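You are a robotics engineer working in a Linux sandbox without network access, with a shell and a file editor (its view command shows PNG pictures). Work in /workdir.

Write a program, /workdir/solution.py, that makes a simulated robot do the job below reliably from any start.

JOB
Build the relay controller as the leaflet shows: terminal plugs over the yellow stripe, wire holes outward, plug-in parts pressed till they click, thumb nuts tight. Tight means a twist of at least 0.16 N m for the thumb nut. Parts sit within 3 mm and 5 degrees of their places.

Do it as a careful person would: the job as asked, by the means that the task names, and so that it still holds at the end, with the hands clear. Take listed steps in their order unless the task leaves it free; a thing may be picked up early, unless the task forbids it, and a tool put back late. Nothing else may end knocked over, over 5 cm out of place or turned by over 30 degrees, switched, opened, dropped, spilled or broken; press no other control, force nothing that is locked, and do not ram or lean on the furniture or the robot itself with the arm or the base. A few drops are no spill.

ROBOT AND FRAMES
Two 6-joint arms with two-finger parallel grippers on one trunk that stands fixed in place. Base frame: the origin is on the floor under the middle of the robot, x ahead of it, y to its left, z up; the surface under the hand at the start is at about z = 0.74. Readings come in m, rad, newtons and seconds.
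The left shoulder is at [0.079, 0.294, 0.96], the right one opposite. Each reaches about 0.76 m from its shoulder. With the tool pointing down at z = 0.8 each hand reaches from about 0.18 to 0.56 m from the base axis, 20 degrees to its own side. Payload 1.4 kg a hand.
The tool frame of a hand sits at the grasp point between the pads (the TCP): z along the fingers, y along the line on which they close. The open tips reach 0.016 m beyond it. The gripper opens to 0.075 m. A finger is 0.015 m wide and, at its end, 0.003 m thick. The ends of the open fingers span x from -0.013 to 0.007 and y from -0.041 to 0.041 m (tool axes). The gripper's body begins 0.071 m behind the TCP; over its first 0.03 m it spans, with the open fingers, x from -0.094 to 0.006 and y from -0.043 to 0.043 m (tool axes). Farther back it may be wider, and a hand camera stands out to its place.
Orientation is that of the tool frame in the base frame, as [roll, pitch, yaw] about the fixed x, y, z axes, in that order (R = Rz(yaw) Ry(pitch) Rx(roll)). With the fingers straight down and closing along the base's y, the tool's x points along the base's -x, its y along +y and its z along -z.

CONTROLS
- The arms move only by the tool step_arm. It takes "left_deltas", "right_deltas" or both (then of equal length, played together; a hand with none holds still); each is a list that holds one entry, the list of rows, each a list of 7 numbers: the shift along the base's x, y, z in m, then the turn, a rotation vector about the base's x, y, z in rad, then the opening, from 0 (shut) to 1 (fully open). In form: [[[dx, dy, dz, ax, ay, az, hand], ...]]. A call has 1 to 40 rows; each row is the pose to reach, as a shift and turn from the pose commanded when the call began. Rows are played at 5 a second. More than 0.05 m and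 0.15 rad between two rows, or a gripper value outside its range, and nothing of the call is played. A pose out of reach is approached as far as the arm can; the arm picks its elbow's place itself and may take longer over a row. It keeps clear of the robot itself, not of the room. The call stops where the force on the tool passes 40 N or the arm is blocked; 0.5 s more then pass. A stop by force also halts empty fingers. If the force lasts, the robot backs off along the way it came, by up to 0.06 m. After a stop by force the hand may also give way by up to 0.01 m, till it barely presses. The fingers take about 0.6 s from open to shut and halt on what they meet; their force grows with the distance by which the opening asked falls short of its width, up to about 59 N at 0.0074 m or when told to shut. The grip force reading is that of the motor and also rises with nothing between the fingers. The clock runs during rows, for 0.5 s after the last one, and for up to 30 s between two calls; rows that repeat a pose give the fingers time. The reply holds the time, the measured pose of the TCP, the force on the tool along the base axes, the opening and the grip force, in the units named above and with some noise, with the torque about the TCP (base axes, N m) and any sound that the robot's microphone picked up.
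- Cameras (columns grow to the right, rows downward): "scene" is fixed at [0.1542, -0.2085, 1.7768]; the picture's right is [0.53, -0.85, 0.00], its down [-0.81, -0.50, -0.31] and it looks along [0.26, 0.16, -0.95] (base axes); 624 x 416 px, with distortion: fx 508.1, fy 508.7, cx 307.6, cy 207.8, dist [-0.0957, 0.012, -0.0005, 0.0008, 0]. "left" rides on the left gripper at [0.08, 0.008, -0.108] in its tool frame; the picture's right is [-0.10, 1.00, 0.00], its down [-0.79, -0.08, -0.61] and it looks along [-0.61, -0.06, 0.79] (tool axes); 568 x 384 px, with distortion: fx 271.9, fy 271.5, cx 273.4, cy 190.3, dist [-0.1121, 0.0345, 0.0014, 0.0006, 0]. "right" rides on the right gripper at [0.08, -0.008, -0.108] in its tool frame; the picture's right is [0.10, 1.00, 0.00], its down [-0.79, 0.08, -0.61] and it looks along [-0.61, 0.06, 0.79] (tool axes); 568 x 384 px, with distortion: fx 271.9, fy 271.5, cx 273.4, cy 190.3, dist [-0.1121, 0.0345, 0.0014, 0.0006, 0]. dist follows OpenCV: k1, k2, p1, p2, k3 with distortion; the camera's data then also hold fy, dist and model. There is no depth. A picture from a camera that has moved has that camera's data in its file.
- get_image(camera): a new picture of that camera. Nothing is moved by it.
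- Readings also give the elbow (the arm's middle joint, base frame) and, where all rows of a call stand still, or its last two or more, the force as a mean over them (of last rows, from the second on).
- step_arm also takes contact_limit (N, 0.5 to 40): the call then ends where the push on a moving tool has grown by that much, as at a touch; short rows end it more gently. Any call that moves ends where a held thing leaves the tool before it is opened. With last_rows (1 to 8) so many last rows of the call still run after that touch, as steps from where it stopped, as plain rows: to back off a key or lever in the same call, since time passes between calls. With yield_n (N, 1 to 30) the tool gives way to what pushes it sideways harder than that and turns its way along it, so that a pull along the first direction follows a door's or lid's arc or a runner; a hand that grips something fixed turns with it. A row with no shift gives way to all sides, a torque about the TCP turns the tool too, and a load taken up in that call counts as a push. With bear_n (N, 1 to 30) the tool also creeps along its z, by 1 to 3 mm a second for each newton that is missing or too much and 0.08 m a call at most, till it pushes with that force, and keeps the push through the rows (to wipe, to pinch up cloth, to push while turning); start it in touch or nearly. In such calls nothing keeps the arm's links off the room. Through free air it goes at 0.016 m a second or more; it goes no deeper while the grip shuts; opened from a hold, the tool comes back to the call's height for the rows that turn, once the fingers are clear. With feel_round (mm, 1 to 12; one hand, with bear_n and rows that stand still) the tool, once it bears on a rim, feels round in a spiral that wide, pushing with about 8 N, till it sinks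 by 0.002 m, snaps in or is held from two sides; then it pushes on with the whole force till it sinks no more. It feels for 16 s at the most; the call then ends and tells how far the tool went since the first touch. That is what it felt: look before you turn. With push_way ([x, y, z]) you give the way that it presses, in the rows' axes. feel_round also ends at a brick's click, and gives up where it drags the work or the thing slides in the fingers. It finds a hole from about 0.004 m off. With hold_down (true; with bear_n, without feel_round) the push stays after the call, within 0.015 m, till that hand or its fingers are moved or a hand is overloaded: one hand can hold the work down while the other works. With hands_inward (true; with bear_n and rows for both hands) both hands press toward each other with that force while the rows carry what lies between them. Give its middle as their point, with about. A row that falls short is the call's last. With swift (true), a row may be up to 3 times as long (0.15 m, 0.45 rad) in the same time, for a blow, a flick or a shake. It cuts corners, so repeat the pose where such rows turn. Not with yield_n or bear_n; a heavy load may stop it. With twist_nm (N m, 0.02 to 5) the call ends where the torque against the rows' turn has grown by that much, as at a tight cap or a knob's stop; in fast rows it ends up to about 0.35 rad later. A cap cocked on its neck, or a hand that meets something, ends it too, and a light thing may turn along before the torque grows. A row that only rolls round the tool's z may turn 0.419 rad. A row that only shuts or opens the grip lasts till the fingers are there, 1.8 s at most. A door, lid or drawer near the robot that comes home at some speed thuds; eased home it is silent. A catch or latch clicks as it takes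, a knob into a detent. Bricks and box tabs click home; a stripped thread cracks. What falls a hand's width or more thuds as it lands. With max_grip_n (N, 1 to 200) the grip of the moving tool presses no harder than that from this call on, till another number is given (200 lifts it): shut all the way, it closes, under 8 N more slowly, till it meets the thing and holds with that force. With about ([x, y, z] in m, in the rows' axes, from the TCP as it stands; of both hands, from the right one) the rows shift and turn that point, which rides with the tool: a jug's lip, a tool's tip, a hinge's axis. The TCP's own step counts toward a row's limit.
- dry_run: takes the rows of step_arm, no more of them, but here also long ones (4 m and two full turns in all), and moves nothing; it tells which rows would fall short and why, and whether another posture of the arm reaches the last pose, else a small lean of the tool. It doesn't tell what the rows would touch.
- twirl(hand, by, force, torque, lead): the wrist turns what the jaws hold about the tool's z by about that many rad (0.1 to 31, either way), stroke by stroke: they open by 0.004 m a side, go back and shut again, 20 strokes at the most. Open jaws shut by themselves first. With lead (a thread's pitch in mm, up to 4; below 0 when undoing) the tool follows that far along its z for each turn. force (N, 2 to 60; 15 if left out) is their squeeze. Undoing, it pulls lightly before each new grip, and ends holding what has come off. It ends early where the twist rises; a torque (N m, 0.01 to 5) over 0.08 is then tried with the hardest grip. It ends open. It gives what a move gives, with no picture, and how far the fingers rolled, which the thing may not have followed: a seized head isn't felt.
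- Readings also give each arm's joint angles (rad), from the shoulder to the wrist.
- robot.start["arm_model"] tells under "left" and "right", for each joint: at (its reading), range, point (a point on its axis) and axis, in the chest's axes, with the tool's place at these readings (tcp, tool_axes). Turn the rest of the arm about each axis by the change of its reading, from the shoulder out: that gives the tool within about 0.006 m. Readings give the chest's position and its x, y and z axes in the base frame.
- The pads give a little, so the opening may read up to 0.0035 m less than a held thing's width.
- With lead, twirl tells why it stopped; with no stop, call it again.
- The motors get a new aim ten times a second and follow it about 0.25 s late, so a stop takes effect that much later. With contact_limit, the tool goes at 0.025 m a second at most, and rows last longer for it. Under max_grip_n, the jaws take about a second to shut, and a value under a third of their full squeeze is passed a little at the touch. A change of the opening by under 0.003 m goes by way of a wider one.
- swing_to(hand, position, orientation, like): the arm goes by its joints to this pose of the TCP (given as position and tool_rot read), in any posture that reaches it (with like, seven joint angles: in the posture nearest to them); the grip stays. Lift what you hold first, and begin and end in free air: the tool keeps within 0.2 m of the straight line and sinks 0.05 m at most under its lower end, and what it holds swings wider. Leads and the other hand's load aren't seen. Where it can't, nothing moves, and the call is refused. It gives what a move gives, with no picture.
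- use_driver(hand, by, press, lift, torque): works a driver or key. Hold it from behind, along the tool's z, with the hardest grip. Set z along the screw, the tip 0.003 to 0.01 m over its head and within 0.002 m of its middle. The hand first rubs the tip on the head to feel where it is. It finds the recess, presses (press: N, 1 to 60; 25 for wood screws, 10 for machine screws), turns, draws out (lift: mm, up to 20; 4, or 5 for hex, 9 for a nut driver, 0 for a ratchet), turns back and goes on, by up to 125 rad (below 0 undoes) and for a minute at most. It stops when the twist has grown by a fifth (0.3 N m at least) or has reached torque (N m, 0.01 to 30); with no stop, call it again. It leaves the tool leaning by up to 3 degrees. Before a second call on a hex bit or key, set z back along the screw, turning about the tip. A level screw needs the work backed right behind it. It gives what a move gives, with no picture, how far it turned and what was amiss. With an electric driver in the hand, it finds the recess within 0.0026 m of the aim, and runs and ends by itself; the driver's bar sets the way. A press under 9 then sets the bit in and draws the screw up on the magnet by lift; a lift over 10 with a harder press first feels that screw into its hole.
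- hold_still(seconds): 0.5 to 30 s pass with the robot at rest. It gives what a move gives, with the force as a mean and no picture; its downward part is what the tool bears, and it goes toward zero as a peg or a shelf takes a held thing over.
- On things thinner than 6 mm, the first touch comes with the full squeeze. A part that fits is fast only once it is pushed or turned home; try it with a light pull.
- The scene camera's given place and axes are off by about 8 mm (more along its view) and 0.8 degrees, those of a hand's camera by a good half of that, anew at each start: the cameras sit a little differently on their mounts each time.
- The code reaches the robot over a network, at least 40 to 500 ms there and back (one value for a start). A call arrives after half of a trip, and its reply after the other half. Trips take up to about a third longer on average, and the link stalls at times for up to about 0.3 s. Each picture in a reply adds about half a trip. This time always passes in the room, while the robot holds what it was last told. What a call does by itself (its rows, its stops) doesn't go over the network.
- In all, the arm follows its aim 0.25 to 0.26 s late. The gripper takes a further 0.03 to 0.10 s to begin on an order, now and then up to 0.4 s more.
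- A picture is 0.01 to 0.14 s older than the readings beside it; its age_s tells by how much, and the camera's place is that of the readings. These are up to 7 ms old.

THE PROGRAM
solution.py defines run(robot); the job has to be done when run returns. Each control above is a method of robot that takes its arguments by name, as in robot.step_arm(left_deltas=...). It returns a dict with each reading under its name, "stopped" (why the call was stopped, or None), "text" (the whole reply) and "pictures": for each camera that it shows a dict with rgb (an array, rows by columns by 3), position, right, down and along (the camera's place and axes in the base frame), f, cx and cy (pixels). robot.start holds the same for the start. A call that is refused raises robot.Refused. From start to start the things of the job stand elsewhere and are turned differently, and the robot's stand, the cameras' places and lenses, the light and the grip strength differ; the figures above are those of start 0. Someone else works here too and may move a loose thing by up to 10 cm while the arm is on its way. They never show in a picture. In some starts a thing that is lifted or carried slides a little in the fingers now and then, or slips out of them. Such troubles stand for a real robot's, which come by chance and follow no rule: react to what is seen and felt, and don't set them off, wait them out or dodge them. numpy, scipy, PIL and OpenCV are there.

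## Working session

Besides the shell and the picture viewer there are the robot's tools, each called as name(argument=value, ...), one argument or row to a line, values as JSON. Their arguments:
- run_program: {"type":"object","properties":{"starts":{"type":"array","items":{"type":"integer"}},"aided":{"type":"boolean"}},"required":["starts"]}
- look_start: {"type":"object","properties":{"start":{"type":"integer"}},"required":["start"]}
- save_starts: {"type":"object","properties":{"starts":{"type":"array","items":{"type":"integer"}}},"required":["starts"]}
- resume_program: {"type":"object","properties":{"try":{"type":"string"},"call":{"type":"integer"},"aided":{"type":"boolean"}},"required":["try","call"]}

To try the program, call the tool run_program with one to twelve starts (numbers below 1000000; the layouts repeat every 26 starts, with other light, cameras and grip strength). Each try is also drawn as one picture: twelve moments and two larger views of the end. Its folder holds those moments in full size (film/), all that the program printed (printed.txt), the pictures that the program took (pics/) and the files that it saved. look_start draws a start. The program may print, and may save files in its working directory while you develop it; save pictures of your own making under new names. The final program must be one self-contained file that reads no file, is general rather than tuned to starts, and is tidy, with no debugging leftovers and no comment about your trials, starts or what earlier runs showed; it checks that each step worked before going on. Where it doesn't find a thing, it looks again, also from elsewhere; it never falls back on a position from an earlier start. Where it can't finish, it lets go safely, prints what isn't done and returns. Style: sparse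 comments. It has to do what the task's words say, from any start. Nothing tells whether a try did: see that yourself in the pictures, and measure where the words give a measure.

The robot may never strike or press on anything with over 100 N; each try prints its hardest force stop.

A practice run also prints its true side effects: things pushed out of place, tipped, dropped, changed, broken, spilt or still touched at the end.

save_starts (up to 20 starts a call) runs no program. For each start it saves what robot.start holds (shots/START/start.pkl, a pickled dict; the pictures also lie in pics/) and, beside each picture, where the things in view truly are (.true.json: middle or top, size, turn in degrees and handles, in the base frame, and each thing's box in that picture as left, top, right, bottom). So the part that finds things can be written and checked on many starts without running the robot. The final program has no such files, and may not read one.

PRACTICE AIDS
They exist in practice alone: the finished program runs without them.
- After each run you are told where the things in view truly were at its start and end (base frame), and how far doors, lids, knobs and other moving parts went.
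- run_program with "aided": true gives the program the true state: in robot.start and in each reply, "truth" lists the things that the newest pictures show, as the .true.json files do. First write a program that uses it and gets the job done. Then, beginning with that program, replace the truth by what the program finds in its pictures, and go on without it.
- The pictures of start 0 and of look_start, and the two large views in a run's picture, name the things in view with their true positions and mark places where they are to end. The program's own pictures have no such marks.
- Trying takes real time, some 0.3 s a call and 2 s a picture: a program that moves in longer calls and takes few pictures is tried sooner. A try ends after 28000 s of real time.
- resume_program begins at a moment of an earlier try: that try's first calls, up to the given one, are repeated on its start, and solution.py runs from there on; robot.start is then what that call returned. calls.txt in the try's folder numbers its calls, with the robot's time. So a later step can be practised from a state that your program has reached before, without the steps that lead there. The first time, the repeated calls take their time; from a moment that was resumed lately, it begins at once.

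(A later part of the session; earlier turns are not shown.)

```bash
cd /workdir && cat src/70_job.py
```

```text
# ---------------------------------------------------------------- handling parts

SQUEEZE = 45
HARDEST = 200
STEP = 5 * DEG
# A nut runs freely for this angle at least. The twist that is read includes the wrist's friction.
FREE_RUN = 1750 * DEG
TIGHT = 0.42


def spot(bench, arm, part, doubt=FLAT):
    """Brings a part's pose up to date from where the hand is; False if it should show and doesn't."""
    kind, shot = part.kind, bench.look(arm)
    others = neighbours([bench.fixture, *bench.things(part)], part.centre)
    T, share = fit_pose([shot], kind.shape, part.T, (6, 3, 2) if shot.share > 0.35 else (12, 6, 3, 2), doubt, others)
    rating = share * max(kind.paint.rating([shot], T, others), 0.45 * (kind is SHORT_SPACER))
    trace('track', shot.share, share, rating, mmdeg(offset_of(T, part.T)))
    if rating > 0.15:
        part.T = T
    return rating > 0.15 or shot.sees(apply(part.T, kind.paint.points), others).mean() < 0.4


def sense(bench, grip, grounded=False):
    """Looks how a held part sits in the fingers: it may have shifted along the ground, or else slid down."""
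    arm, kind = grip.arm, grip.part.kind
    if not grip.holding:
        raise Mishap(f"the {kind.name} isn't in the fingers")
    shot = bench.look(arm, [(kind.shape, grip.T)])
    across = arm.tool[:3, 1]
    ahead = unit(np.cross(across, EZ))
    axes = np.kron(np.eye(2), np.column_stack([ahead, across, np.cross(ahead, across)]))
    doubt = spread((0.002, 0.001, 0.0001) if grounded else (0.0001, 0.0005, 0.002), (0.004, 0.03, 0.01))
    T, share = fit_pose([shot], kind.shape, grip.T, (6, 3, 2), axes @ doubt @ axes.T)
    trace('sense', shot.share, share, kind.paint.rating([shot], T), mmdeg(offset_of(inv(arm.tool) @ T, inv(grip.hold))), T)
    grip.hold = inv(T) @ arm.tool
    arm.load = apply(inv(grip.hold), np.vstack([kind.paint.points, kind.shape.corners]))


def straddle(bench, grip):
    """Brings the open fingers down round a part."""
    arm, part, kind = grip.arm, grip.part, grip.part.kind
    tool = part.T @ grip.hold
    depth = apply(part.T, kind.paint.points)[:, 2].max() - apply(tool, gripper_probes(grip.span))[:, 2].min()
    tried_before = any(norm(T[:3, 3] - tool[:3, 3]) < 0.02 for other in bench.arms for T in other.setbacks)
    arm.opening = grip.span + 2 * grip.gap
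    bench.go(arm, arm.above(tool, depth + 0.018))
    if not spot(bench, arm, part) and not tried_before:
        raise Mishap(f"the {kind.name} isn't where it was")
    drift = np.zeros(3)
    for _ in range(3):
        tool = part.T @ grip.hold
        down = arm.lifted(arm.joints(pose(p=-drift) @ tool), depth + 0.01)[::-1]
        arm.follow(np.vstack([arm.q, down]), 0.15)
        miss = apply(arm.tool, PINCH) - apply(tool, PINCH)
        trace('down', miss @ tool[:3, :3] * 1e3)
        if miss[2] < 0.005 and norm(miss) < 0.007:
            break
        drift += np.clip(0.7 * miss * (1, 1, 0), -0.004, 0.004)
        arm.follow(arm.lifted(arm.q, 0.015), 0.3)
        spot(bench, arm, part)
    else:
        raise Mishap(f"the fingers don't get round the {kind.name}")
    spot(bench, arm, part)
    for _ in range(3):
        tool = part.T @ grip.hold
        miss = (apply(arm.tool, PINCH) - apply(tool, PINCH)) @ tool[:3, :3]
        trace('miss', miss * 1e3)
        if (abs(miss) < (0.002, 0.003, 0.002)).all():
            break
        arm.glide(tool, 0.04)


def pick(bench, grip):
    arm, part, kind = grip.arm, grip.part, grip.part.kind
    straddle(bench, grip)
    arm.grip(0, max_grip_n=HARDEST if kind.large else SQUEEZE)
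    trace('gripped', arm.width * 1e3, grip.span * 1e3)
    seat = inv(arm.tool) @ part.T
    across = unit(EY - seat[:3, 2] * seat[1, 2]) if kind.round and grip.axis < 2 else seat[:3, grip.axis]
    pinch = apply(seat, kind.pinch if grip.axis < 2 else kind.shape.centre)
    squaring = pose(rotation(np.cross(across * np.sign(across[1]), EY)), pinch * (1, 0, 1)) @ pose(p=-pinch)
    grip.hold, bench.grip = inv(squaring @ seat), grip
    bench.parts.remove(part)
    sense(bench, grip, grounded=True)


def hand_back(bench, T):
    """Notes that the held part now rests in this pose."""
    grip, bench.grip = bench.grip, None
    grip.arm.load, grip.part.T = np.zeros((0, 3)), T
    bench.parts.append(grip.part)


def release(bench, grip, T):
    hand_back(bench, T)
    grip.arm.grip(grip.span + 2 * RELEASE_GAP)
    grip.arm.follow(grip.arm.lifted(grip.arm.q, 0.02), 0.2)


def set_down(bench, grip, T, rest):
    arm = grip.arm
    bench.go(arm, arm.above(T @ grip.hold, 0.022))
    sense(bench, grip)
    arm.glide(raised(T, -0.003) @ grip.hold, 0.1)
    trace('set', mmdeg(offset_of(grip.T, T)))
    release(bench, grip, rest)


def put_by(bench, grip):
    """Lowers a held part onto whatever is under it."""
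    drop = bench.terrain().clearance(grip.T, grip.part.kind.paint.points, 0)
    grip.arm.glide(raised(grip.arm.tool, -max(drop, 0)))
    release(bench, grip, grip.T)


def dives(bench, grip, entry, count=14):
    """Lowers a held part onto its mate time after time, each time where it most likely fits; yields where it lands."""
    arm = grip.arm
    landed = grip.T[:3, 3] - entry[:3, 3]
    if norm(landed[:2]) < 0.003 and landed[2] < 0.001:
        yield landed
    bench.go(arm, arm.above(entry @ grip.hold, 0.018))
    sense(bench, grip)
    spots = np.mgrid[-14:15, -14:15, :1][..., 0].transpose(1, 2, 0) * 0.5 * MM
    belief, drift = (1 + (norm(spots) / 0.002) ** 2) ** -2, np.zeros(3)
    for attempt in range(count):
        best = spots.reshape(-1, 3)[ndimage.gaussian_filter(belief, 2).argmax()]
        target = pose(p=best - drift) @ entry
        if attempt:
            arm.follow(arm.lifted(arm.q, max(entry[2, 3] - grip.T[2, 3], 0) + 0.006), 0.2)
        if arm.adrift:
            arm.regain(bench.terrain())
        arm.settle(raised(target, 0.007) @ grip.hold)
        if attempt % 3 == 0 or not grip.holding:
            sense(bench, grip)
        trace('over', mmdeg(offset_of(grip.T, target)))
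        arm.follow(np.vstack([arm.q, arm.joints(np.array([raised(target, z) @ grip.hold for z in (0.004, -0.009)]))]), 0.06)
        landed = grip.T[:3, 3] - entry[:3, 3]
        trace('dive', attempt, best[:2] * 1e3, drift[:2] * 1e3, landed * 1e3)
        if not grip.holding:
            raise Mishap(f"the {grip.part.kind.name} has slipped out")
        yield landed
        landed = landed * (1, 1, 0)
        belief *= 1 - 0.85 * np.exp(-(norm(spots - landed) / 0.0017) ** 4)
        drift += np.clip(landed - best, -0.004, 0.004) / min(attempt + 1.5, 3)


def lower(bench, grip, goal):
    """Slides a part down its studs."""
    arm = grip.arm
    arm.glide(raised(goal, -0.004) @ grip.hold)
    for newtons in (5, 8, 12):
        trace('lowered', mmdeg(offset_of(grip.T, goal)))
        if grip.T[2, 3] - goal[2, 3] < 0.0015 or not grip.holding:
            break
        arm.push(newtons, grip.T[:3, 3])
        arm.settle(raised(goal, -0.004) @ grip.hold)
    sense(bench, grip)
    return norm(grip.T[:3, 3] - goal[:3, 3]) < 0.004


def press(bench, grip, goal):
    """Presses a part into its socket, harder each time, till it clicks or is seen to be home."""
    for newtons in (10, 17, 24, 30):
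        grip.arm.push(newtons, grip.T[:3, 3])
        trace('press', newtons, mmdeg(offset_of(grip.T, goal)), grip.arm.heard)
        if "snap" in grip.arm.heard or "click" in grip.arm.heard:
            return True
        sense(bench, grip)
    return norm(grip.T[:3, 3] - goal[:3, 3]) < 0.0025


def stroke_of(arm, place, hold):
    """The longest run of a nut's poses, turning clockwise, that the arm can follow with this hold."""
    poses = pose(p=place) @ turn(2, -np.arange(0, 4 * np.pi, STEP))
    runs, count = ndimage.label(arm.strain(poses @ hold) < 1.7)
    return poses[runs == 1 + np.bincount(runs)[1:].argmax()] if count else poses[:0]


def screw(bench, arm, tools, speed, newtons):
    """Turns the nut in the fingers along these poses, bit by bit once it may seat; True if it gets tight."""
    place = apply(tools[0], PINCH)
    stud = norm(STUDS - place[:2]).argmin()
    while len(tools):
        count = int(max((FREE_RUN - bench.turned[stud]) / STEP, np.interp(arm.twist, (0.15, TIGHT), (9, 2))))
        aims = arm.paced(np.vstack([arm.q, arm.joints(tools[:count])]), speed)
        bench.turned[stud] += len(tools[:count]) * STEP
        tools = tools[count:]
        if not arm.play(aims + [arm.bearing(q, -newtons * EZ, place) for q in aims], swift=True):
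            arm.setbacks.append(arm.tool)
            raise Mishap(f"the turn was cut short: {arm.stopped}")
        trace('screw', count * 5, int(bench.turned[stud] / DEG), arm.width * 1e3, arm.twist, (inverse(arm.hand, arm.aim) - arm.q)[5], arm.heard)
        if arm.twist > TIGHT:
            arm.call("hold_still", seconds=0.5)
            if arm.twist > 0.85 * TIGHT:
                return True
    return False


def start_nut(bench, grip, entry):
    """Gives a nut its first turn and tries with a light pull whether the thread has caught."""
    arm = grip.arm
    tools = stroke_of(arm, np.r_[entry[:2, 3], grip.T[2, 3]], grip.hold) @ grip.hold
    if len(tools):
        screw(bench, arm, tools[norm(offset_of(tools, arm.tool)[:, 3:]).argmin():], 1.0, 3)
    before = grip.T
    arm.glide(raised(arm.tool, 0.013), 0.1)
    sense(bench, grip)
    trace('started', before, grip.T, arm.heard)
    return grip.T[2, 3] - before[2, 3] < 0.005 and norm(grip.T[:2, 3] - entry[:2, 3]) < 0.004


def tighten(bench, arm, part):
    """Runs a started nut down, stroke by stroke."""
    tilts = np.array([0, 10, -10, 20, -20]) * DEG
    holds = tool_pose(0.0115 * EZ, 0, tilts) @ inv(TO_PINCH)
    hold = max(holds, key=lambda hold: len(stroke_of(arm, part.T[:3, 3], hold)) - 30 * abs(hold[2, 0]))
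    length = len(stroke_of(arm, part.T[:3, 3], hold))
    for stroke in range(int(2 * FREE_RUN / (length * STEP)) if length > 5 else 0):
        tools = stroke_of(arm, part.T[:3, 3], hold) @ hold
        arm.grip(0.044)
        back = tools[norm(offset_of(tools, arm.tool)[:, 3:]).argmin()::-1]
        arm.follow(np.vstack([arm.q, arm.joints(raised(back, 0.001))]), 2.2, swift=True)
        if stroke % 2 == 0 and not spot(bench, arm, part, spread((1e-5, 1e-5, 0.003), 1e-4)):
            break
        trace('back', length * 5, mmdeg(offset_of(arm.tool, tools[0])), part.T[2, 3] * 1e3)
        arm.grip(0, max_grip_n=HARDEST)
        if arm.adrift or abs(arm.width - NUT.spans[0]) > 0.005:
            break
        if screw(bench, arm, raised(tools, arm.tool[2, 3] - tools[0, 2, 3]), 2.0, 1):
            arm.grip(0.044)
            if part.T[2, 3] < STACK_Z[NUT] + 0.004:
                return
    raise Mishap("the thumb nut doesn't run down")


def fit(bench, grip, goal):
    """Brings a held part home; False if it is still in the fingers."""
    arm, part, kind = grip.arm, grip.part, grip.part.kind
    plugs_in = kind.name in SOCKETS
    entry = raised(goal, RIM_Z - SEAT_Z if plugs_in else STUD_TOP - goal[2, 3])
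    if kind is NUT:
        entry = [*stroke_of(arm, entry[:3, 3], grip.hold), entry][0]
    arm.heard = ""
    for landed in dives(bench, grip, entry):
        if kind is NUT:
            if (landed[2] < -0.0007 or norm(landed[:2]) < 0.0013) and start_nut(bench, grip, entry):
                hand_back(bench, pose(p=np.r_[goal[:2, 3], np.clip(grip.T[2, 3], goal[2, 3], STUD_TOP - 0.002)]))
                tighten(bench, arm, part)
                break
        elif landed[2] < -0.003 and (press if plugs_in else lower)(bench, grip, goal):
            release(bench, grip, goal)
            trace('confirm', kind.name, spot(bench, arm, part, spread(0.002, 0.02)))
            break
    else:
        return False
    part.T, part.fitted = goal, True
    return True


# ---------------------------------------------------------------- the job

def open_goals(bench, kind):
    if kind.name in SOCKETS:
        goals = [shift(x * MM, y * MM, BOARD_Z + SEAT_Z) for x, y in SOCKETS[kind.name]]
    else:
        goals = [shift(x, y, STACK_Z[kind]) for x, y in ([(0, 0)] if kind.large else STUDS)]
    return [T for T in goals if all(norm(T[:2, 3] - part.T[:2, 3]) > 0.01 for part in bench.fitted(kind))]


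def seek(bench, kind):
    """Looks for missing parts round the place where one was lost, or else over the whole table."""
    place, bench.lost = bench.lost, None
    points = TABLE_AREA if place is None else TABLE_AREA[np.argsort(norm((TABLE_AREA - place)[:, :2]))[:45]]
    shots = bench.survey(points, 16 if place is None else 4)
    bench.search([kind], shots, points, [raised(goal, 0.003) for goal in open_goals(bench, kind)])
    trace('sought', kind.name, place, *[part.T for part in bench.loose(kind)])


def fetch(bench, kind):
    plan = Plan(bench, kind, open_goals(bench, kind))
    part = min(bench.loose(kind), key=lambda part: plan.taking(part).cost)
    if not bench.inspect(part):
        bench.parts.remove(part)
        bench.lost = part.centre
        return
    grip = plan.taking(part)
    if grip.hold is None:
        raise Mishap(f"the fingers can't get at the {kind.name}")
    tool = part.T @ grip.hold
    trace('====', kind.name, grip.arm.hand, grip.cost, grip.gap, part.T, tool)
    try:
        pick(bench, grip)
    except Mishap:
        grip.arm.setbacks.append(tool)
        raise


def deliver(bench, grip):
    kind = grip.part.kind
    plan = Plan(bench, kind, open_goals(bench, kind))
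    goal, cost = plan.fitting(grip.arm, grip.hold, grip.span, bench.terrain())
    T, rest, detour = plan.leaving(grip)
    trace('goal', goal, cost, T, detour)
    if goal is not None and cost <= detour and grip.tries < 2:
        grip.tries += 1
        if fit(bench, grip, goal):
            return
    grip.tries += 2
    if T is None or grip.tries > 6:
        put_by(bench, grip)
    else:
        set_down(bench, grip, T, rest)


def recover(bench):
    """Notes a part that has left the fingers, and frees empty fingers."""
    grip, arm = bench.grip, bench.busy
    if grip and not grip.holding:
        bench.grip, bench.lost, arm.load = None, grip.T[:3, 3], np.zeros((0, 3))
    if arm and not bench.grip and arm.opening == 0:
        arm.grip(arm.width + 0.012)


def advance(bench, kind):
    """Takes the next step with the parts of this kind."""
    try:
        recover(bench)
        if bench.grip:
            deliver(bench, bench.grip)
        elif bench.lost is not None or not bench.loose(kind):
            seek(bench, kind)
        else:
            fetch(bench, kind)
    except Mishap as mishap:
        trace('MISHAP', mishap)


def run(robot):
    bench = Bench(robot)
    bench.take_stock()
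    trace('stock', len(bench.parts))
    for kind in ORDER:
        for _ in range(8 * kind.count + 20):
            if open_goals(bench, kind):
                advance(bench, kind)
        if open_goals(bench, kind):
            print("Not done:", kind.name)
            break
    bench.survey(np.array([[0, 0, 0.05]]), 2)
    bench.park()
```

```bash
cd /workdir && cat src/10_kin.py src/40_arm.py
```

```text
"""Assembles the relay controller with two soft-jointed arms, guided by the hand cameras."""
import copy
import itertools

import cv2
import numpy as np
from scipy import ndimage
from scipy.spatial.transform import Rotation

cv2.setNumThreads(1)

DEG = np.pi / 180
MM = 0.001
EX, EY, EZ = np.eye(3)
HANDS = ("left", "right")
SIDE = {"left": 1.0, "right": -1.0}


# ---------------------------------------------------------------- poses

def pose(R=None, p=None):
    T = np.eye(4)
    if R is not None:
        T[:3, :3] = R
    if p is not None:
        T[:3, 3] = p
    return T


def shift(x, y, z):
    return pose(p=(x, y, z))


def turn(axis, angle):
    """Turns about the x, y or z axis (0, 1, 2) for any array of angles."""
    angle = np.asarray(angle, float)
    T = np.zeros(angle.shape + (4, 4))
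    i, j = (axis + 1) % 3, (axis + 2) % 3
    T[..., axis, axis] = T[..., 3, 3] = 1
    T[..., i, i] = T[..., j, j] = np.cos(angle)
    T[..., j, i] = np.sin(angle)
    T[..., i, j] = -np.sin(angle)
    return T


def inv(T):
    out = np.zeros_like(T)
    out[..., :3, :3] = np.swapaxes(T[..., :3, :3], -1, -2)
    out[..., :3, 3] = -np.einsum("...ji,...j->...i", T[..., :3, :3], T[..., :3, 3])
    out[..., 3, 3] = 1
    return out


def apply(T, points):
    return np.asarray(points) @ T[:3, :3].T + T[:3, 3]


def rotation(vector):
    return cv2.Rodrigues(np.array(vector, float))[0]


def rotvec(R):
    return Rotation.from_matrix(R).as_rotvec()


def nudge(twist):
    return pose(rotation(twist[3:]), twist[:3])


def twist_of(T):
    return np.r_[T[:3, 3], rotvec(T[:3, :3])]


def offset_of(T, origin):
    """The shift and turn, in base axes, that lead from origin to T."""
    turned = rotvec(T[..., :3, :3] @ np.swapaxes(origin[..., :3, :3], -1, -2))
    return np.concatenate([T[..., :3, 3] - origin[..., :3, 3], turned], -1)


def moved_by(T, offset):
    return pose(rotation(offset[3:]) @ T[:3, :3], T[:3, 3] + offset[:3])


def raised(T, height):
    return shift(0, 0, height) @ T


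def blend(A, B, share):
    R = rotation(share * rotvec(B[:3, :3] @ A[:3, :3].T)) @ A[:3, :3]
    return pose(R, A[:3, 3] + share * (B[:3, 3] - A[:3, 3]))


def norm(v):
    return np.linalg.norm(v, axis=-1)


def unit(v):
    return v / (norm(v)[..., None] + 1e-12)


def wrap(angle, period=2 * np.pi):
    return (angle + period / 2) % period - period / 2


# ---------------------------------------------------------------- kinematics

LINKS = np.array([[0.02, 0, 0], [0, 0, 0.264], [0.245, 0, 0.06], [0.074, 0, 0], [0, 0, 0], [0.1663, 0, -0.044]])
JOINT_AXES = (2, 1, 1, 1, 2, 0)
FLANGE = pose([[0, 0, 1], [0, 1, 0], [-1, 0, 0]])
Q_LOW = np.array([-2.5, -1.53, -1.26, -1.535, -1.535, -2.059])
Q_HIGH = np.array([2.5, 2.05, 1.48, 1.535, 1.535, 2.059])


def shoulder(hand):
    return np.array([0.06, 0.3 * SIDE[hand], 0.96])


def joint_frames(hand, q):
    """The frames just behind each joint, then that of the tool."""
    q = np.asarray(q)
    T, frames = pose(p=shoulder(hand)), []
    for j in range(6):
        T = T @ turn(JOINT_AXES[j], q[..., j])
        frames.append(T)
        T = T @ pose(p=LINKS[j])
    return frames + [T @ FLANGE]


def forward(hand, q):
    return joint_frames(hand, q)[-1]


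def inverse(hand, T):
    """Joint angles for tool poses; a pose too far away gives an elbow beyond its limit."""
    R = T[..., :3, :3] @ FLANGE[:3, :3].T
    wrist = T[..., :3, 3] - R @ LINKS[5] - shoulder(hand)
    q1 = np.arctan2(wrist[..., 1], wrist[..., 0])
    R = turn(2, -q1)[..., :3, :3] @ R
    pitch = np.arctan2(-R[..., 2, 0], R[..., 0, 0])
    q5 = np.arcsin(np.clip(R[..., 1, 0], -1, 1))
    q6 = np.arctan2(-R[..., 1, 2], R[..., 1, 1])
    out = norm(wrist[..., :2]) - LINKS[0, 0] - LINKS[3, 0] * np.cos(pitch)
    up = wrist[..., 2] + LINKS[3, 0] * np.sin(pitch)
    a, b = norm(LINKS[1]), norm(LINKS[2])
    bend = np.arccos(np.clip((out ** 2 + up ** 2 - a * a - b * b) / (2 * a * b), -1, 1))
    q2 = np.arctan2(out, up) - np.arctan2(b * np.sin(bend), a + b * np.cos(bend))
    q3 = bend - np.arctan2(LINKS[2, 0], LINKS[2, 2])
    return np.stack([q1, q2, q3, pitch - q2 - q3, q5, q6], -1)


def joint_margin(q):
    return np.minimum(q - Q_LOW, Q_HIGH - q).min(-1)


def feasible(q):
    """The nearest angles within the limits; an overstretched arm keeps its direction."""
    short = np.maximum(Q_LOW[2] + 0.015 - q[..., 2:3], 0)
    return np.clip(q + short * [0, -0.49, 1, -0.51, 0, 0], Q_LOW + 0.015, Q_HIGH - 0.015)


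def tool_pose(p, yaw=0.0, tilt=0.0):
    """Fingers down, tipped away from the camera by tilt, then turned by yaw."""
    return pose(p=p) @ turn(2, yaw) @ turn(1, np.pi - np.asarray(tilt))



# ---------------------------------------------------------------- the arms

class Mishap(Exception):
    """A step didn't go as meant."""


class Arm:
    """One arm with its camera. Poses are in the mat's frame, but for aim and reading, which are the motors' own."""

    FRICTION = np.array([5, 13, 10, 7, 7, 7]) * 1e-3
    BULK = np.array([[85, 0, -115], [0, 0, 0], [-44, 40, -85], [-44, -40, -85], [-80, 0, -85], [-44, 0, -240]]) * MM
    TRUNK = np.array([0.12, 0.18, 0.165, 0.165, 0.16, 0.19])
    STIFFNESS = np.array([80, 80, 80, 10, 10, 10])
    SHAKE = np.array([-1.5, 1.55, -1.45, 1.3, -1.2, 1.05, -0.9, 0])

    def __init__(self, robot, hand, site):
        self.robot, self.hand, self.heard = robot, hand, ""
        self.take(robot.start)
        self.aim, self.adrift, self.setbacks = self.reading, False, []
        self.opening, self.load, self.trim = FULL_OPENING, np.zeros((0, 3)), np.eye(4)
        self.calibration = Calibration(hand, site)
        picture = robot.start["pictures"][hand]
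        self.camera = HandCamera(self.calibration, inv(self.reading) @ Shot(picture).T)
        self.camera.find_mount([picture])
        self.rest = inverse(hand, tool_pose([0.27, 0.47 * SIDE[hand], 0.98], 0.4 * SIDE[hand]))

    def take(self, reply):
        hand, side = self.hand, SIDE[self.hand]
        self.reading = pose(Rotation.from_euler("xyz", reply[hand + "_tool_rot"]).as_matrix(), reply[hand + "_position"])
        a = reply[hand + "_joint angles"]
        angles = [-side * a[0], a[1], a[3] - np.pi / 2, a[4], side * (a[5] - np.pi / 2), -side * a[6]]
        self.q = (angles + inverse(hand, self.reading)) / 2
        self.width, self.twist = reply[hand + "_grip_width"], reply[hand + "_moment"][2]
        self.text, self.stopped = reply["text"].lower(), reply.get("stopped")
        self.heard += "".join(line for line in self.text.splitlines() if line.startswith("heard"))

    @property
    def tool(self):
        return self.calibration.tool(self.q) @ self.trim

    def joints(self, T):
        return feasible(self.calibration.joints(T @ inv(self.trim)))

    def above(self, T, height):
        return self.lifted(feasible(self.calibration.joints(T)), height)[-1]

    def room(self, q):
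        """Roughly how far the hand stays from the trunk."""
        T = forward(self.hand, q)
        return (T[..., 0, :3] @ self.BULK.T + T[..., 0, 3:] - self.TRUNK).min(-1)

    def strain(self, T):
        """A cost for tool poses that grows toward the arm's limits and near poses that failed; infinite beyond reach."""
        q = self.calibration.joints(T)
        margin = np.minimum(joint_margin(q), np.minimum(4 * self.room(q), 0.5 * (q[..., 2] - Q_LOW[2])))
        cost = np.interp(margin, (0.03, 0.12, 0.35, 1), (2, 0.6, 0.1, 0), np.inf)
        for failed in self.setbacks:
            cost = cost + 2 * np.exp(-((T - failed) ** 2 / (0.2, 0.2, 0.2, 0.03 ** 2)).sum((-1, -2)))
        return cost

    def allows(self, path):
        """Asks the robot whether a path near the trunk keeps clear of it."""
        if self.room(path).min() > 0.09:
            return True
        path = path[np.unique(np.linspace(0, len(path) - 1, 36).astype(int))]
        rows = np.c_[offset_of(forward(self.hand, path), self.aim), np.full(len(path), self.opening / FULL_OPENING)]
        try:
            return "fall short" not in self.robot.dry_run(**{self.hand + "_deltas": [rows.tolist()]})["text"]
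        except self.robot.Refused:
            return False

    @staticmethod
    def arc(start, goal, bulge):
        share = np.linspace(0, 1, 2 + int((abs(goal - start).max() + bulge / 2) / 0.03))[:, None]
        return start + share * (goal - start) + bulge * np.sqrt(share * (1 - share)) * [0, 0.5, -0.7, 0.1, 0, 0]

    @staticmethod
    def row_lengths(starts, ends):
        steps = offset_of(ends, starts)
        return np.maximum(norm(steps[:, :3]) / 0.047, norm(steps[:, 3:]) / 0.142)

    def call(self, name, **arguments):
        try:
            self.take(getattr(self.robot, name)(**arguments))
        except self.robot.Refused as refusal:
            raise Mishap(f"the robot refused: {refusal}") from None

    def play(self, aims, **options):
        """Plays aims for the joints as rows; False if the call was cut short."""
        poses = forward(self.hand, feasible(np.array(aims)))
        starts = np.concatenate([[self.aim], poses[:-1]])
        counts = 1 + (self.row_lengths(starts, poses) / (3.1 if options.get("swift") else 1.04)).astype(int)
        poses = np.array([blend(A, B, (k + 1) / n) for A, B, n in zip(starts, poses, counts) for k in range(n)])
        for some in np.array_split(poses, 1 + (len(poses) - 1) // 40):
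            rows = np.c_[offset_of(some, self.aim), np.full(len(some), self.opening / FULL_OPENING)]
            self.call("step_arm", **{self.hand + "_deltas": [rows.tolist()]}, **options)
            if self.stopped or "out of reach" in self.text or "robot's body" in self.text:
                trace("CUT", self.stopped, self.text[-200:].replace(chr(10), ' '))
                self.aim, self.adrift = self.reading, True
                return False
            self.aim = some[-1]
        return True

    def paced(self, path, speed):
        """Aims along a path that start and end gently, and lead by as much as friction holds the joints back."""
        poses = forward(self.hand, path)
        steps = np.maximum(self.row_lengths(poses[:-1], poses[1:]), abs(np.diff(path[:, 2])) / 0.16)
        way = np.r_[0, np.cumsum(steps + 1e-9)]
        for n in itertools.count(1):
            paces = np.minimum(speed, 0.4 * np.minimum(np.arange(n, 0, -1), np.arange(n) + 1))
            if paces.sum() >= way[-1]:
                break
        stations = np.cumsum(paces) * way[-1] / paces.sum()
        aims, lead = np.column_stack([np.interp(stations, way, a) for a in path.T]), 0
        for k, step in enumerate(np.diff(aims, axis=0, prepend=path[:1])):
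            lead = np.clip(lead + 4 * step, -self.FRICTION, self.FRICTION)
            aims[k] += 0.85 * lead
        return aims

    def follow(self, path, speed=1.0, **options):
        return self.play(self.paced(path, speed), **options)

    def lifted(self, q, height):
        """A path straight up, or back from the shoulder where the arm is stretched."""
        n = 1 + int(height / 0.015)
        path = [q]
        for _ in range(n):
            T = forward(self.hand, path[-1])
            up = inverse(self.hand, raised(T, height / n))
            if joint_margin(up) < min(0.03, joint_margin(q)):
                up = path[-1] - np.eye(6)[1] * height / n / norm((T[:3, 3] - shoulder(self.hand))[:2])
            path.append(up)

    def route(self, start, goal, terrain, bulge):
        probes = np.vstack([gripper_probes(max(self.width, self.opening)), self.load])
        ends = self.calibration.tool(np.array([start, goal]))[:, 2, 3]
        for height in np.arange(ends.min(), 0.3 + ends.max(), 0.012):
            up, down = (self.lifted(q, max(height - z, 0)) for q, z in zip((start, goal), ends))
            across = self.arc(up[-1], down[-1], bulge)
            if terrain.clearance(self.calibration.tool(across), probes, 0.014).min() > 0.02:
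                break
        return np.vstack([up, across, down[::-1]])

    def travel(self, goal, terrain, speed=1.0):
        """Goes to these joint angles over everything that is in the way."""
        if self.adrift:
            self.regain(terrain)
        self.trim = np.eye(4)
        for bulge in (0, 0.5, 1.0):
            path = self.route(self.q, goal, terrain, bulge)
            if self.allows(path):
                break
        else:
            if self.room(goal) < self.room(self.q):
                raise Mishap(f"the trunk is in the {self.hand} arm's way")
        if not self.follow(path, speed):
            raise Mishap(f"the {self.hand} arm was held up: {self.stopped}")

    def regain(self, terrain):
        """Rises to free air and sets the aim anew, since a stop leaves it unknown."""
        low = 0.02 - terrain.clearance(self.tool, np.vstack([gripper_probes(self.width), self.load]), 0.01)
        if low > 0:
            self.follow(self.lifted(self.q, low + 0.008), 0.6)
        if self.room(self.q) < 0.02:
            self.glide(shift(0.012, 0, 0) @ self.tool)
        q = np.clip(self.q, Q_LOW + 0.04, Q_HIGH - 0.04)
        T, side = forward(self.hand, q), SIDE[self.hand]
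        like = [-side * q[0], q[1], 0, q[2] + np.pi / 2, q[3], side * q[4] + np.pi / 2, -side * q[5]]
        self.call("swing_to", hand=self.hand, position=T[:3, 3].tolist(), like=[float(a) for a in like],
                  orientation=Rotation.from_matrix(T[:3, :3]).as_euler("xyz").tolist())
        self.aim, self.adrift = T, False

    def line(self, T):
        start = self.tool
        return np.vstack([self.q, self.joints(np.array([blend(start, T, k / 8) for k in range(1, 9)]))])

    def glide(self, T, speed=0.15):
        return self.follow(self.line(T), speed)

    def settle(self, T):
        """Goes to a pose close by, in free air, and shakes the friction out of the joints."""
        path = self.line(T)
        return self.play(np.vstack([self.paced(path, 0.3), path[-1] + self.SHAKE[:, None] * self.FRICTION]))

    def bearing(self, q, force, point):
        """How far the aims have to lead the joints for such a force at this point."""
        J = lever(point - self.calibration.tool(q)[:3, 3]) @ self.calibration.joint_slopes(q)
        return force @ J[:3] / self.STIFFNESS

    def push(self, newtons, point):
        """Presses straight down on what the hand touches, rocking it a little, and eases off again."""
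        down = np.array([0.3, 0.6, 0.85, 1, 1, 1, 1, 1, 0.6, 0.25, 0.08])
        rock = np.zeros((len(down), 2))
        rock[3:7] = (0.1, 0), (-0.1, 0), (0, 0.1), (0, -0.1)
        return self.play(self.q + self.bearing(self.q, newtons * np.c_[rock, -down], point))

    def grip(self, opening, **options):
        self.opening = min(opening, FULL_OPENING)
        return self.play([self.q] * (4 if opening == 0 else 2), **options)

    def picture(self):
        """A picture taken once the arm has come to rest."""
        for _ in range(5):
            picture, before = self.robot.get_image(camera=self.hand)["pictures"][self.hand], self.reading
            self.reading = Shot(picture).T @ inv(self.camera.nominal)
            self.q = inverse(self.hand, self.reading)
            if norm(self.reading[:3, 3] - before[:3, 3]) < 0.0025:
                break
        return picture
```

```bash
cd /workdir && cat src/55_bench.py src/60_plan.py
```

```text
# ---------------------------------------------------------------- keeping track of the table

TABLE_AREA = np.array([(x, y, 0.005) for x in np.arange(-0.13, 0.38, 0.035) for y in np.arange(-0.51, 0.52, 0.035)
                       if x < 0.3 or abs(y) > 0.15])


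class Outlooks:
    """The postures from which an arm can look over the table."""

    def __init__(self, arm, terrain):
        bearing, out, z, roll, tilt = (a.ravel() for a in np.meshgrid(
            np.arange(-70, 41, 11) * DEG * SIDE[arm.hand], np.arange(0.24, 0.62, 0.05), (0.083, 0.12, 0.2),
            np.arange(-105, 106, 30) * DEG, np.array([-20, 0, 25]) * DEG))
        T = tool_pose(np.zeros(3), bearing + roll, tilt)
        T[:, :2, 3] = np.c_[out * np.cos(bearing), out * np.sin(bearing)] + shoulder(arm.hand)[:2]
        T = inv(arm.calibration.site) @ T
        T[:, 2, 3] = z
        T = T[arm.strain(T) < 1.2]
        self.tools = T[terrain.clearance(T, gripper_probes(FULL_OPENING)[::7], 0.03) > 0.03]
        self.cameras = self.tools @ arm.camera.mount
        self.frame = Shot(arm.robot.start["pictures"][arm.hand])
        self.frame.blocked = ndimage.maximum_filter(gripper_mask(self.frame, arm.camera.mount, FULL_OPENING), 31)

    def quality(self, points):
        out = np.zeros((len(self.tools), len(points)), np.float32)
        for k, point in enumerate(points):
            ray = point - self.cameras[:, :3, 3]
            uv = self.frame.pixels(np.einsum("ni,nij->nj", ray, self.cameras[:, :3, :3]))
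            out[:, k] = (self.frame.shows(uv, 18 if len(points) > 1 else 45) * np.interp(norm(ray), (0.15, 0.33, 0.65), (1, 0.7, 0))
                         * np.interp(-unit(ray)[:, 2], (0.4, 0.65, 0.85, 1), (0, 1, 1, 0.7)))
        return out

    def unhidden(self, point, terrain):
        line = point + np.arange(0.015, 0.13, 0.006)[:, None, None] * unit(self.cameras[:, :3, 3] - point)
        return (line[..., 2] > terrain.height(line)).all(0)


class Bench:
    """What is known of the things on the table, and the looking that keeps it up to date."""

    def __init__(self, robot):
        scene = Shot(robot.start["pictures"]["scene"])
        scene.balance()
        site, _ = match_mat(scene, shift(0.38, 0, 0.748), 0.25, np.arange(-10, 11, 2) * DEG)
        self.arms = [Arm(robot, hand, site) for hand in HANDS]
        self.parts, self.terrains, self.turned = [], {}, np.zeros(len(STUDS))
        self.busy = self.grip = self.lost = None
        self.fixture = (FIXTURE, np.eye(4))
        self.floor = Terrain([self.fixture])
        self.leaflets = [(LEAFLET, shift(0.25, y, TABLE_Z) @ turn(1, -LEAFLET_SLOPE)) for y in (-0.07, 0.08)]
        self.fixed = Terrain(self.leaflets, self.floor)
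        for arm in self.arms:
            arm.camera.locate(robot.start["pictures"][arm.hand], arm.q, arm.width, [self.fixture], [])
            arm.travel(arm.rest, self.fixed)
        self.outlooks = [Outlooks(arm, self.fixed) for arm in self.arms]

    def things(self, but=None):
        return [(part.kind.shape, part.T) for part in self.parts if part is not but]

    def fitted(self, kind):
        return [part for part in self.parts if part.kind is kind and part.fitted]

    def loose(self, kind):
        return [part for part in self.parts if part.kind is kind and not part.fitted]

    def terrain(self, but=None):
        key = b"".join(T.tobytes() for _, T in self.things(but))
        if key not in self.terrains:
            self.terrains = dict(list(self.terrains.items())[-1:] + [(key, Terrain(self.things(but), self.fixed))])
        return self.terrains[key]

    def ground(self, kind):
        """What a loose part of this kind may lie on."""
        return self.floor if kind.large else Terrain([(p.kind.shape, p.T) for p in self.parts if p.kind.large], self.floor)

    def park(self):
        if self.busy:
            self.busy.travel(self.busy.rest, self.terrain())
        self.busy = None

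    def go(self, arm, q, speed=1.0):
        if arm is not self.busy:
            self.park()
            arm.adrift = True
        self.busy = arm
        arm.travel(q, self.terrain(), speed)

    def look(self, arm, held=()):
        """Takes a picture, and from it the tool's true pose."""
        scenery = [self.fixture] + [(BOARD.shape, part.T) for part in self.fitted(BOARD)]
        others = [thing for thing in self.things() if thing[1] is not scenery[-1][1]]
        shot = arm.camera.locate(arm.picture(), arm.q, arm.width, scenery, [*others, *held])
        arm.trim = inv(arm.calibration.tool(arm.q)) @ shot.tool
        return shot

    def survey(self, points, count, earlier=(), part=None):
        """Pictures of these points from several sides; of all at once if they belong to one part."""
        quality = np.vstack([outlooks.quality(points) for outlooks in self.outlooks])
        eyes = np.vstack([outlooks.cameras[:, :3, 3] for outlooks in self.outlooks])
        options = [(arm, T) for arm, outlooks in zip(self.arms, self.outlooks) for T in outlooks.tools]
        side = np.array([SIDE[arm.hand] for arm, _ in options])
        appeal = np.ones(len(options))
        if part:
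            quality = quality.mean(1, keepdims=True) ** 2
            appeal *= 0.1 + np.concatenate([outlooks.unhidden(points[0], self.terrain(part)) for outlooks in self.outlooks])
            appeal *= 1 + 0.3 * side * (SIDE[self.busy.hand] if self.busy else 0)
        for shot in earlier:
            appeal *= np.minimum(norm(eyes - shot.eye) / 0.2, 1)
        need, chosen = np.ones(quality.shape[1]), []
        while len(chosen) < count and appeal.any():
            k = (quality @ need * appeal).argmax()
            appeal[k] = 0
            if self.terrain().clearance(options[k][1], gripper_probes(FULL_OPENING), 0.02) > 0.02:
                chosen.append(options[k])
                need *= 1 - 0.75 * quality[k]
                appeal *= np.minimum(norm(eyes - eyes[k]) / (0.2 if part else 0.08), 1)
        shots = []
        for arm in sorted(self.arms, key=lambda arm: arm is not self.busy):
            postures = [arm.calibration.joints(T) for owner, T in chosen if owner is arm]
            while postures:
                arm.opening, q = FULL_OPENING, postures.pop(np.argmin(norm(np.array(postures) - arm.q)))
                try:
                    self.go(arm, q)
                    shots.append(self.look(arm))
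                except Mishap as mishap:
                    trace('SKIPPED', mishap)
                    continue
        return shots

    def search(self, kinds, shots, points, hints=()):
        """Adds the missing parts of these kinds that the pictures show among these points or near these poses."""
        low, high = points.min(0) - 0.02, points.max(0) + 0.02
        evidence = Evidence(shots, low, high, self.ground(kinds[0]), self.leaflets[0][1])
        for kind in kinds:
            missing = kind.count - len(self.loose(kind) + self.fitted(kind))
            known, ground = [self.fixture, *self.things()], self.ground(kind)
            fits = [refine(kind, shots, T, ground, neighbours(known, T[:3, 3])) for T in hints]
            fits = [(T, rating) for T, rating in fits if rating > 0.3]
            for place in evidence.places(kind, known)[:missing + 4]:
                if sum(rating > 0.6 for _, rating in fits) < missing:
                    fits.append(identify(kind, shots, place, ground, known + self.leaflets))
                    known += [(kind.shape, T) for T, rating in fits[-1:] if rating > 0.4]
            for T, rating in sorted(fits, key=lambda fit: -fit[1]):
                part = Part(kind, T)
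                if missing and rating > 0.17 and all(norm(part.centre - p.centre) > 0.011 for p in self.parts):
                    self.parts.append(part)
                    missing -= 1

    def take_stock(self):
        shots = self.survey(TABLE_AREA, 16)
        self.leaflets = [(LEAFLET, find_leaflet(shots))]
        self.fixed, self.terrains = Terrain(self.leaflets, self.floor), {}
        self.outlooks = [Outlooks(arm, self.fixed) for arm in self.arms]
        self.search((BOARD, COVER, *SMALL_KINDS), shots, TABLE_AREA)

    def inspect(self, part):
        """Looks closely at a part to bring its pose up to date; False if it is gone."""
        kind, shots = part.kind, []
        others = [self.fixture, *self.leaflets, *self.things(part)]
        for count in (2, 1, 1):
            place = apply(part.T, kind.patch)
            corners = apply(part.T, kind.shape.corners[:8 * kind.large:2])
            shots += self.survey(np.vstack([place, corners]), count, shots, part)
            T, rating = identify(kind, shots, place, self.ground(kind), others, [part.T])
            trace("inspect", kind.name, len(shots), rating, certainty(kind, shots, T, others), T)
            if rating > 0.2:
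                part.T = T
            if rating < 0.08 or (rating > 0.45 and certainty(kind, shots, T, others) > 0.12):
                break
        return rating > 0.2


# ---------------------------------------------------------------- planning grips

TILTS = (np.arange(72) - 36) * 5 * DEG
CLOSINGS = np.array([turn(2, np.pi / 2), np.eye(4), turn(0, np.pi / 2)])
TO_PINCH = pose(p=PINCH)
REGRIP_COST = 4.0
RELEASE_GAP = 0.003
# Inexact grips for awkward parts, with what they cost: shifted, twisted or leaning.
FUDGES = [(TO_PINCH @ shift(x * MM, 0, 0) @ turn(2, twist * DEG) @ turn(0, lean * DEG) @ inv(TO_PINCH),
           abs(x) / 3 + (twist / 10) ** 2 + (lean / 10) ** 2)
          for x in (0, -3, 3) for twist in (0, -12, 12, -24, 24) for lean in (0, -10, 10, -20, 20) if not (x and lean)]


def holds_of(kind):
    """Every way to pinch a part: the tool's pose in the part's frame, and the axis along which it closes."""
    holds, axes = [], []
    for axis, flip in itertools.product(np.flatnonzero(kind.spans)[int(kind.round):], HALF_TURNS[:2]):
        holds.append(pose(p=kind.shape.centre if axis == 2 else kind.pinch) @ CLOSINGS[axis] @ flip @ turn(1, TILTS))
        axes += [axis] * len(TILTS)
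    return np.concatenate(holds) @ inv(TO_PINCH), np.array(axes)


def downward(tools):
    return (abs(tools[..., 2, 1]) < 0.45) & (tools[..., 2, 2] < -0.55)


def effort(arm, tools):
    """What it costs the arm to come down to these poses."""
    cost = np.full(tools.shape[:-2], np.inf)
    down = downward(tools)
    cost[down] = arm.strain(tools[down]) + 2.5 * np.arccos(-tools[down][:, 2, 2].clip(-1, 1)) ** 2
    return cost


def crowding(terrain, tools, width, floor=0.001):
    """A cost for tool poses that come near other things; infinite where they touch."""
    probes = gripper_probes(width)
    fingers, body = probes[:-len(BODY_PROBES)], BODY_PROBES
    cost = np.where(terrain.clearance(tools, fingers, 0.002) > floor, 0, np.inf)
    cost += 0.7 * (terrain.clearance(tools, fingers, 0.006) < floor)
    return cost + np.interp(terrain.clearance(tools, body, 0.008), (0.004, 0.02), (1, 0), np.inf)


def cheapest(costs, extra):
    """The index and size of the least sum of a cost and an extra one that is slow to work out."""
    order = np.argsort(costs)[:np.isfinite(costs).sum()]
    best, least = None, np.inf
    for start in range(0, len(order), 150):
        some = order[start:start + 150]
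        if costs[some[0]] >= least:
            break
        sums = costs[some] + extra(some)
        if sums.min() < least:
            best, least = some[sums.argmin()], sums.min()
    return best, least


class Grip:
    """A way to take a part, and once it is taken, the tool's pose in the part's frame."""

    def __init__(self, arm, part, hold, axis, gap, cost):
        self.arm, self.part, self.hold, self.axis, self.gap, self.cost = arm, part, hold, axis, gap, cost
        self.span, self.tries = part.kind.spans[axis], 0

    @property
    def holding(self):
        return abs(self.arm.width - self.span) < 0.005 and "left the tool" not in str(self.arm.stopped)

    @property
    def T(self):
        return self.arm.tool @ inv(self.hold)


class Plan:
    """The cheapest ways to get a kind of part to its goals, if need be by setting it down and taking it anew."""

    def __init__(self, bench, kind, goals):
        self.bench, self.kind = bench, kind
        self.spins = turn(2, np.arange(kind.spins) * 2 * np.pi / kind.spins)
        self.goals = (np.array(goals)[:, None] @ self.spins).reshape(-1, 4, 4)
        if kind.reversible:
            self.goals = np.concatenate([self.goals, about_centre(kind, self.goals, HALF_TURNS[2])])
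        self.holds, self.axes = holds_of(kind)
        terrain = bench.terrain()
        finish = np.array([[self.fitting(arm, hold, kind.spans[axis], terrain)[1] for hold, axis in zip(self.holds, self.axes)]
                           for arm in bench.arms])
        self.rests, taking, leaving = self.staging()
        self.held = finish
        for _ in range(4):
            self.resting = (taking + self.held[:, None]).min((0, 2)) + REGRIP_COST
            self.held = np.minimum(finish, (leaving + self.resting[:, None]).min(1, initial=np.inf))

    def fitting(self, arm, hold, span, terrain):
        """The best goal for a part that is held in this way, and its cost."""
        if not downward(hold) and not (self.kind.reversible and downward(HALF_TURNS[2] @ hold)):
            return None, np.inf
        if self.kind is NUT and hold[2, 2] > -np.cos(23 * DEG):
            return None, np.inf
        tools = self.goals @ hold
        k, cost = cheapest(effort(arm, tools) + effort(arm, raised(tools, STUD_TOP - self.goals[0, 2, 3])),
                           lambda some: crowding(terrain, tools[some], span + 2 * RELEASE_GAP))
        return (None, cost) if k is None else (self.goals[k], cost)

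    def spots(self):
        """Free places for setting a part down, spread over the mat."""
        if self.kind.large:
            return np.array([[-0.015, y, 0.008] for y in (0.245, -0.245)])
        grid = np.mgrid[-0.07:0.18:0.008, -0.36:0.36:0.008, :1].reshape(3, -1).T
        terrain = self.bench.terrain()
        grid = grid[(abs(terrain.height(grid, 0.026)) < 0.001) & (terrain.height(grid, 0.04) < 0.009)]
        wishes = [(0.11, y, 0) for y in (-0.12, 0, 0.12)] + [(-0.02, y, 0) for y in (-0.245, -0.15, 0.15, 0.245)]
        return grid[np.unique([norm(grid - wish).argmin() for wish in wishes])]

    def staging(self):
        """Poses in which a part can be set down, and what it costs each arm to take or leave it there with each hold."""
        kind, shape = self.kind, self.kind.shape
        stances = STANCES[[0] if kind.large else [0, 1, 2, 3] if kind.round else range(6)]
        turns = (YAWS[:, None] @ stances @ pose(p=-shape.centre)).reshape(-1, 4, 4)
        turns[:, 2, 3] -= (shape.corners @ turns[:, 2, :3].T + turns[:, 2, 3]).min(0)
        across, along = (np.einsum("rij,hj->irh", turns[:, :3, :3], self.holds[:, :3, k]) for k in (1, 2))
        yaw = np.rint(np.arctan2(-across[0], across[1]) / (15 * DEG)).astype(int) % 24
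        tilt = np.rint(np.arctan2(along[0] * across[1] - along[1] * across[0], -along[2]) / (5 * DEG) + 36).astype(int) % 72
        askew = np.where(abs(across[2]) < 0.1, 0, np.inf) + np.where(kind.round & (abs(turns[:, 2:3, 2]) < 0.5), 6, 0)
        terrain = self.bench.terrain(*self.bench.loose(kind)[:kind.large])
        rests, taking, leaving = [], [], []
        for spot in self.spots():
            tools = tool_pose(spot + 0.013 * EZ, np.arange(24)[:, None] * 15 * DEG, TILTS) @ inv(TO_PINCH)
            ease = np.array([effort(arm, tools) for arm in self.bench.arms])
            usable = np.isfinite(ease).any(0)
            ease[:, usable] += crowding(terrain, tools[usable], 0.036)
            tipped = np.min([np.roll(ease, k, -1) + 0.5 * k * k for k in self.tips()], 0)
            poses = pose(p=spot) @ turns
            free = terrain.clearance(poses, kind.paint.points, 0.006) > -0.001
            rests.append(poses[free])
            taking.append((ease[:, yaw, tilt] + askew)[:, free])
            leaving.append((tipped[:, yaw, tilt] + askew)[:, free])
        return np.concatenate(rests), np.concatenate(taking, 1), np.concatenate(leaving, 1)

    def tips(self):
        """By how many steps of tilt a part may lean when it is let go, and still settle."""
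        most = 0 if self.kind.large else 1 if self.kind is LONG_SPACER else 3
        return np.arange(-most, most + 1)

    def leaving(self, grip):
        """The best pose in which to let go of a held part for now, the pose that it settles in, and the cost."""
        terrain, tips = self.bench.terrain(), self.tips()
        tools = (self.rests[:, None] @ grip.hold @ TO_PINCH @ turn(1, tips * 5 * DEG) @ inv(TO_PINCH)).reshape(-1, 4, 4)
        costs = (self.resting[:, None] + 0.5 * tips ** 2).ravel() + effort(grip.arm, tools)
        width = grip.span + 2 * RELEASE_GAP

        def grounded(some):
            low = np.minimum(terrain.clearance(tools[some] @ inv(grip.hold), self.kind.paint.points, 0),
                             terrain.clearance(tools[some], gripper_probes(width)[:-len(BODY_PROBES)], 0.002) - 0.0015)
            out = tools[some].copy()
            out[..., 2, 3] -= low
            return out

        def extra(some):
            drop = terrain.clearance(grounded(some) @ inv(grip.hold), self.kind.paint.points, 0)
            return crowding(terrain, grounded(some), width) + (drop / 0.003) ** 2

        k, cost = cheapest(costs, extra)
        return (None, None, cost) if k is None else (grounded(k) @ inv(grip.hold), self.rests[k // len(tips)], cost)

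    def taking(self, part):
        """The best grip on a part as it lies."""
        grips = [self.best_grip(part, arm, held, FUDGES[:1]) for arm, held in zip(self.bench.arms, self.held)]
        if min(grip.cost for grip in grips) > 3 * REGRIP_COST:
            grips += [self.best_grip(part, arm, held, FUDGES[1:]) for arm, held in zip(self.bench.arms, self.held)]
        return min(grips, key=lambda grip: grip.cost)

    def best_grip(self, part, arm, held, fudges):
        kind, terrain = self.kind, self.bench.terrain(part)
        tools = (part.T @ (self.spins if kind.round else np.eye(4)[None]))[:, None] @ self.holds
        usable = downward(tools) & np.isfinite(held)
        index = np.tile(np.nonzero(usable)[1], len(fudges))
        costs = np.repeat([cost for _, cost in fudges], usable.sum()) + held[index]
        tools = np.concatenate([tools[usable] @ fudge for fudge, _ in fudges])
        costs += effort(arm, tools) + 5 * tools[:, 2, 1] ** 2
        top = apply(part.T, kind.paint.points)[:, 2].max()
        rolling = kind.round and abs(part.T[2, 2]) < 0.7
        best = Grip(arm, part, None, 1, 0, np.inf)
        for axis, (gap, narrow) in itertools.product(np.unique(self.axes), ((0.011, 0), (0.007, 0.3), (0.003, 1.3))):
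            width = kind.spans[axis] + 2 * gap
            fingers = np.vstack([gripper_probes(w)[:-len(BODY_PROBES)] for w in (width, kind.spans[axis])])
            highest = part.centre[2] - 0.001 if rolling and axis < 2 else top - 0.0035

            def clear(some):
                out = tools[some].copy()
                out[..., 2, 3] += np.maximum(0.002 - terrain.clearance(out, fingers, 0.002), 0)
                return out

            def extra(some):
                out = clear(some)
                depth = highest - (out[:, 2, :3] @ fingers.T + out[:, 2, 3:]).min(1)
                return crowding(terrain, out, width) + np.interp(depth, (0, 0.003), (2, 0), np.inf)

            k, cost = cheapest(np.where((self.axes[index] == axis) & (costs + narrow < best.cost), costs + narrow, np.inf), extra)
            if cost < best.cost:
                best = Grip(arm, part, inv(part.T) @ clear(k), axis, gap, cost)
        return best
```

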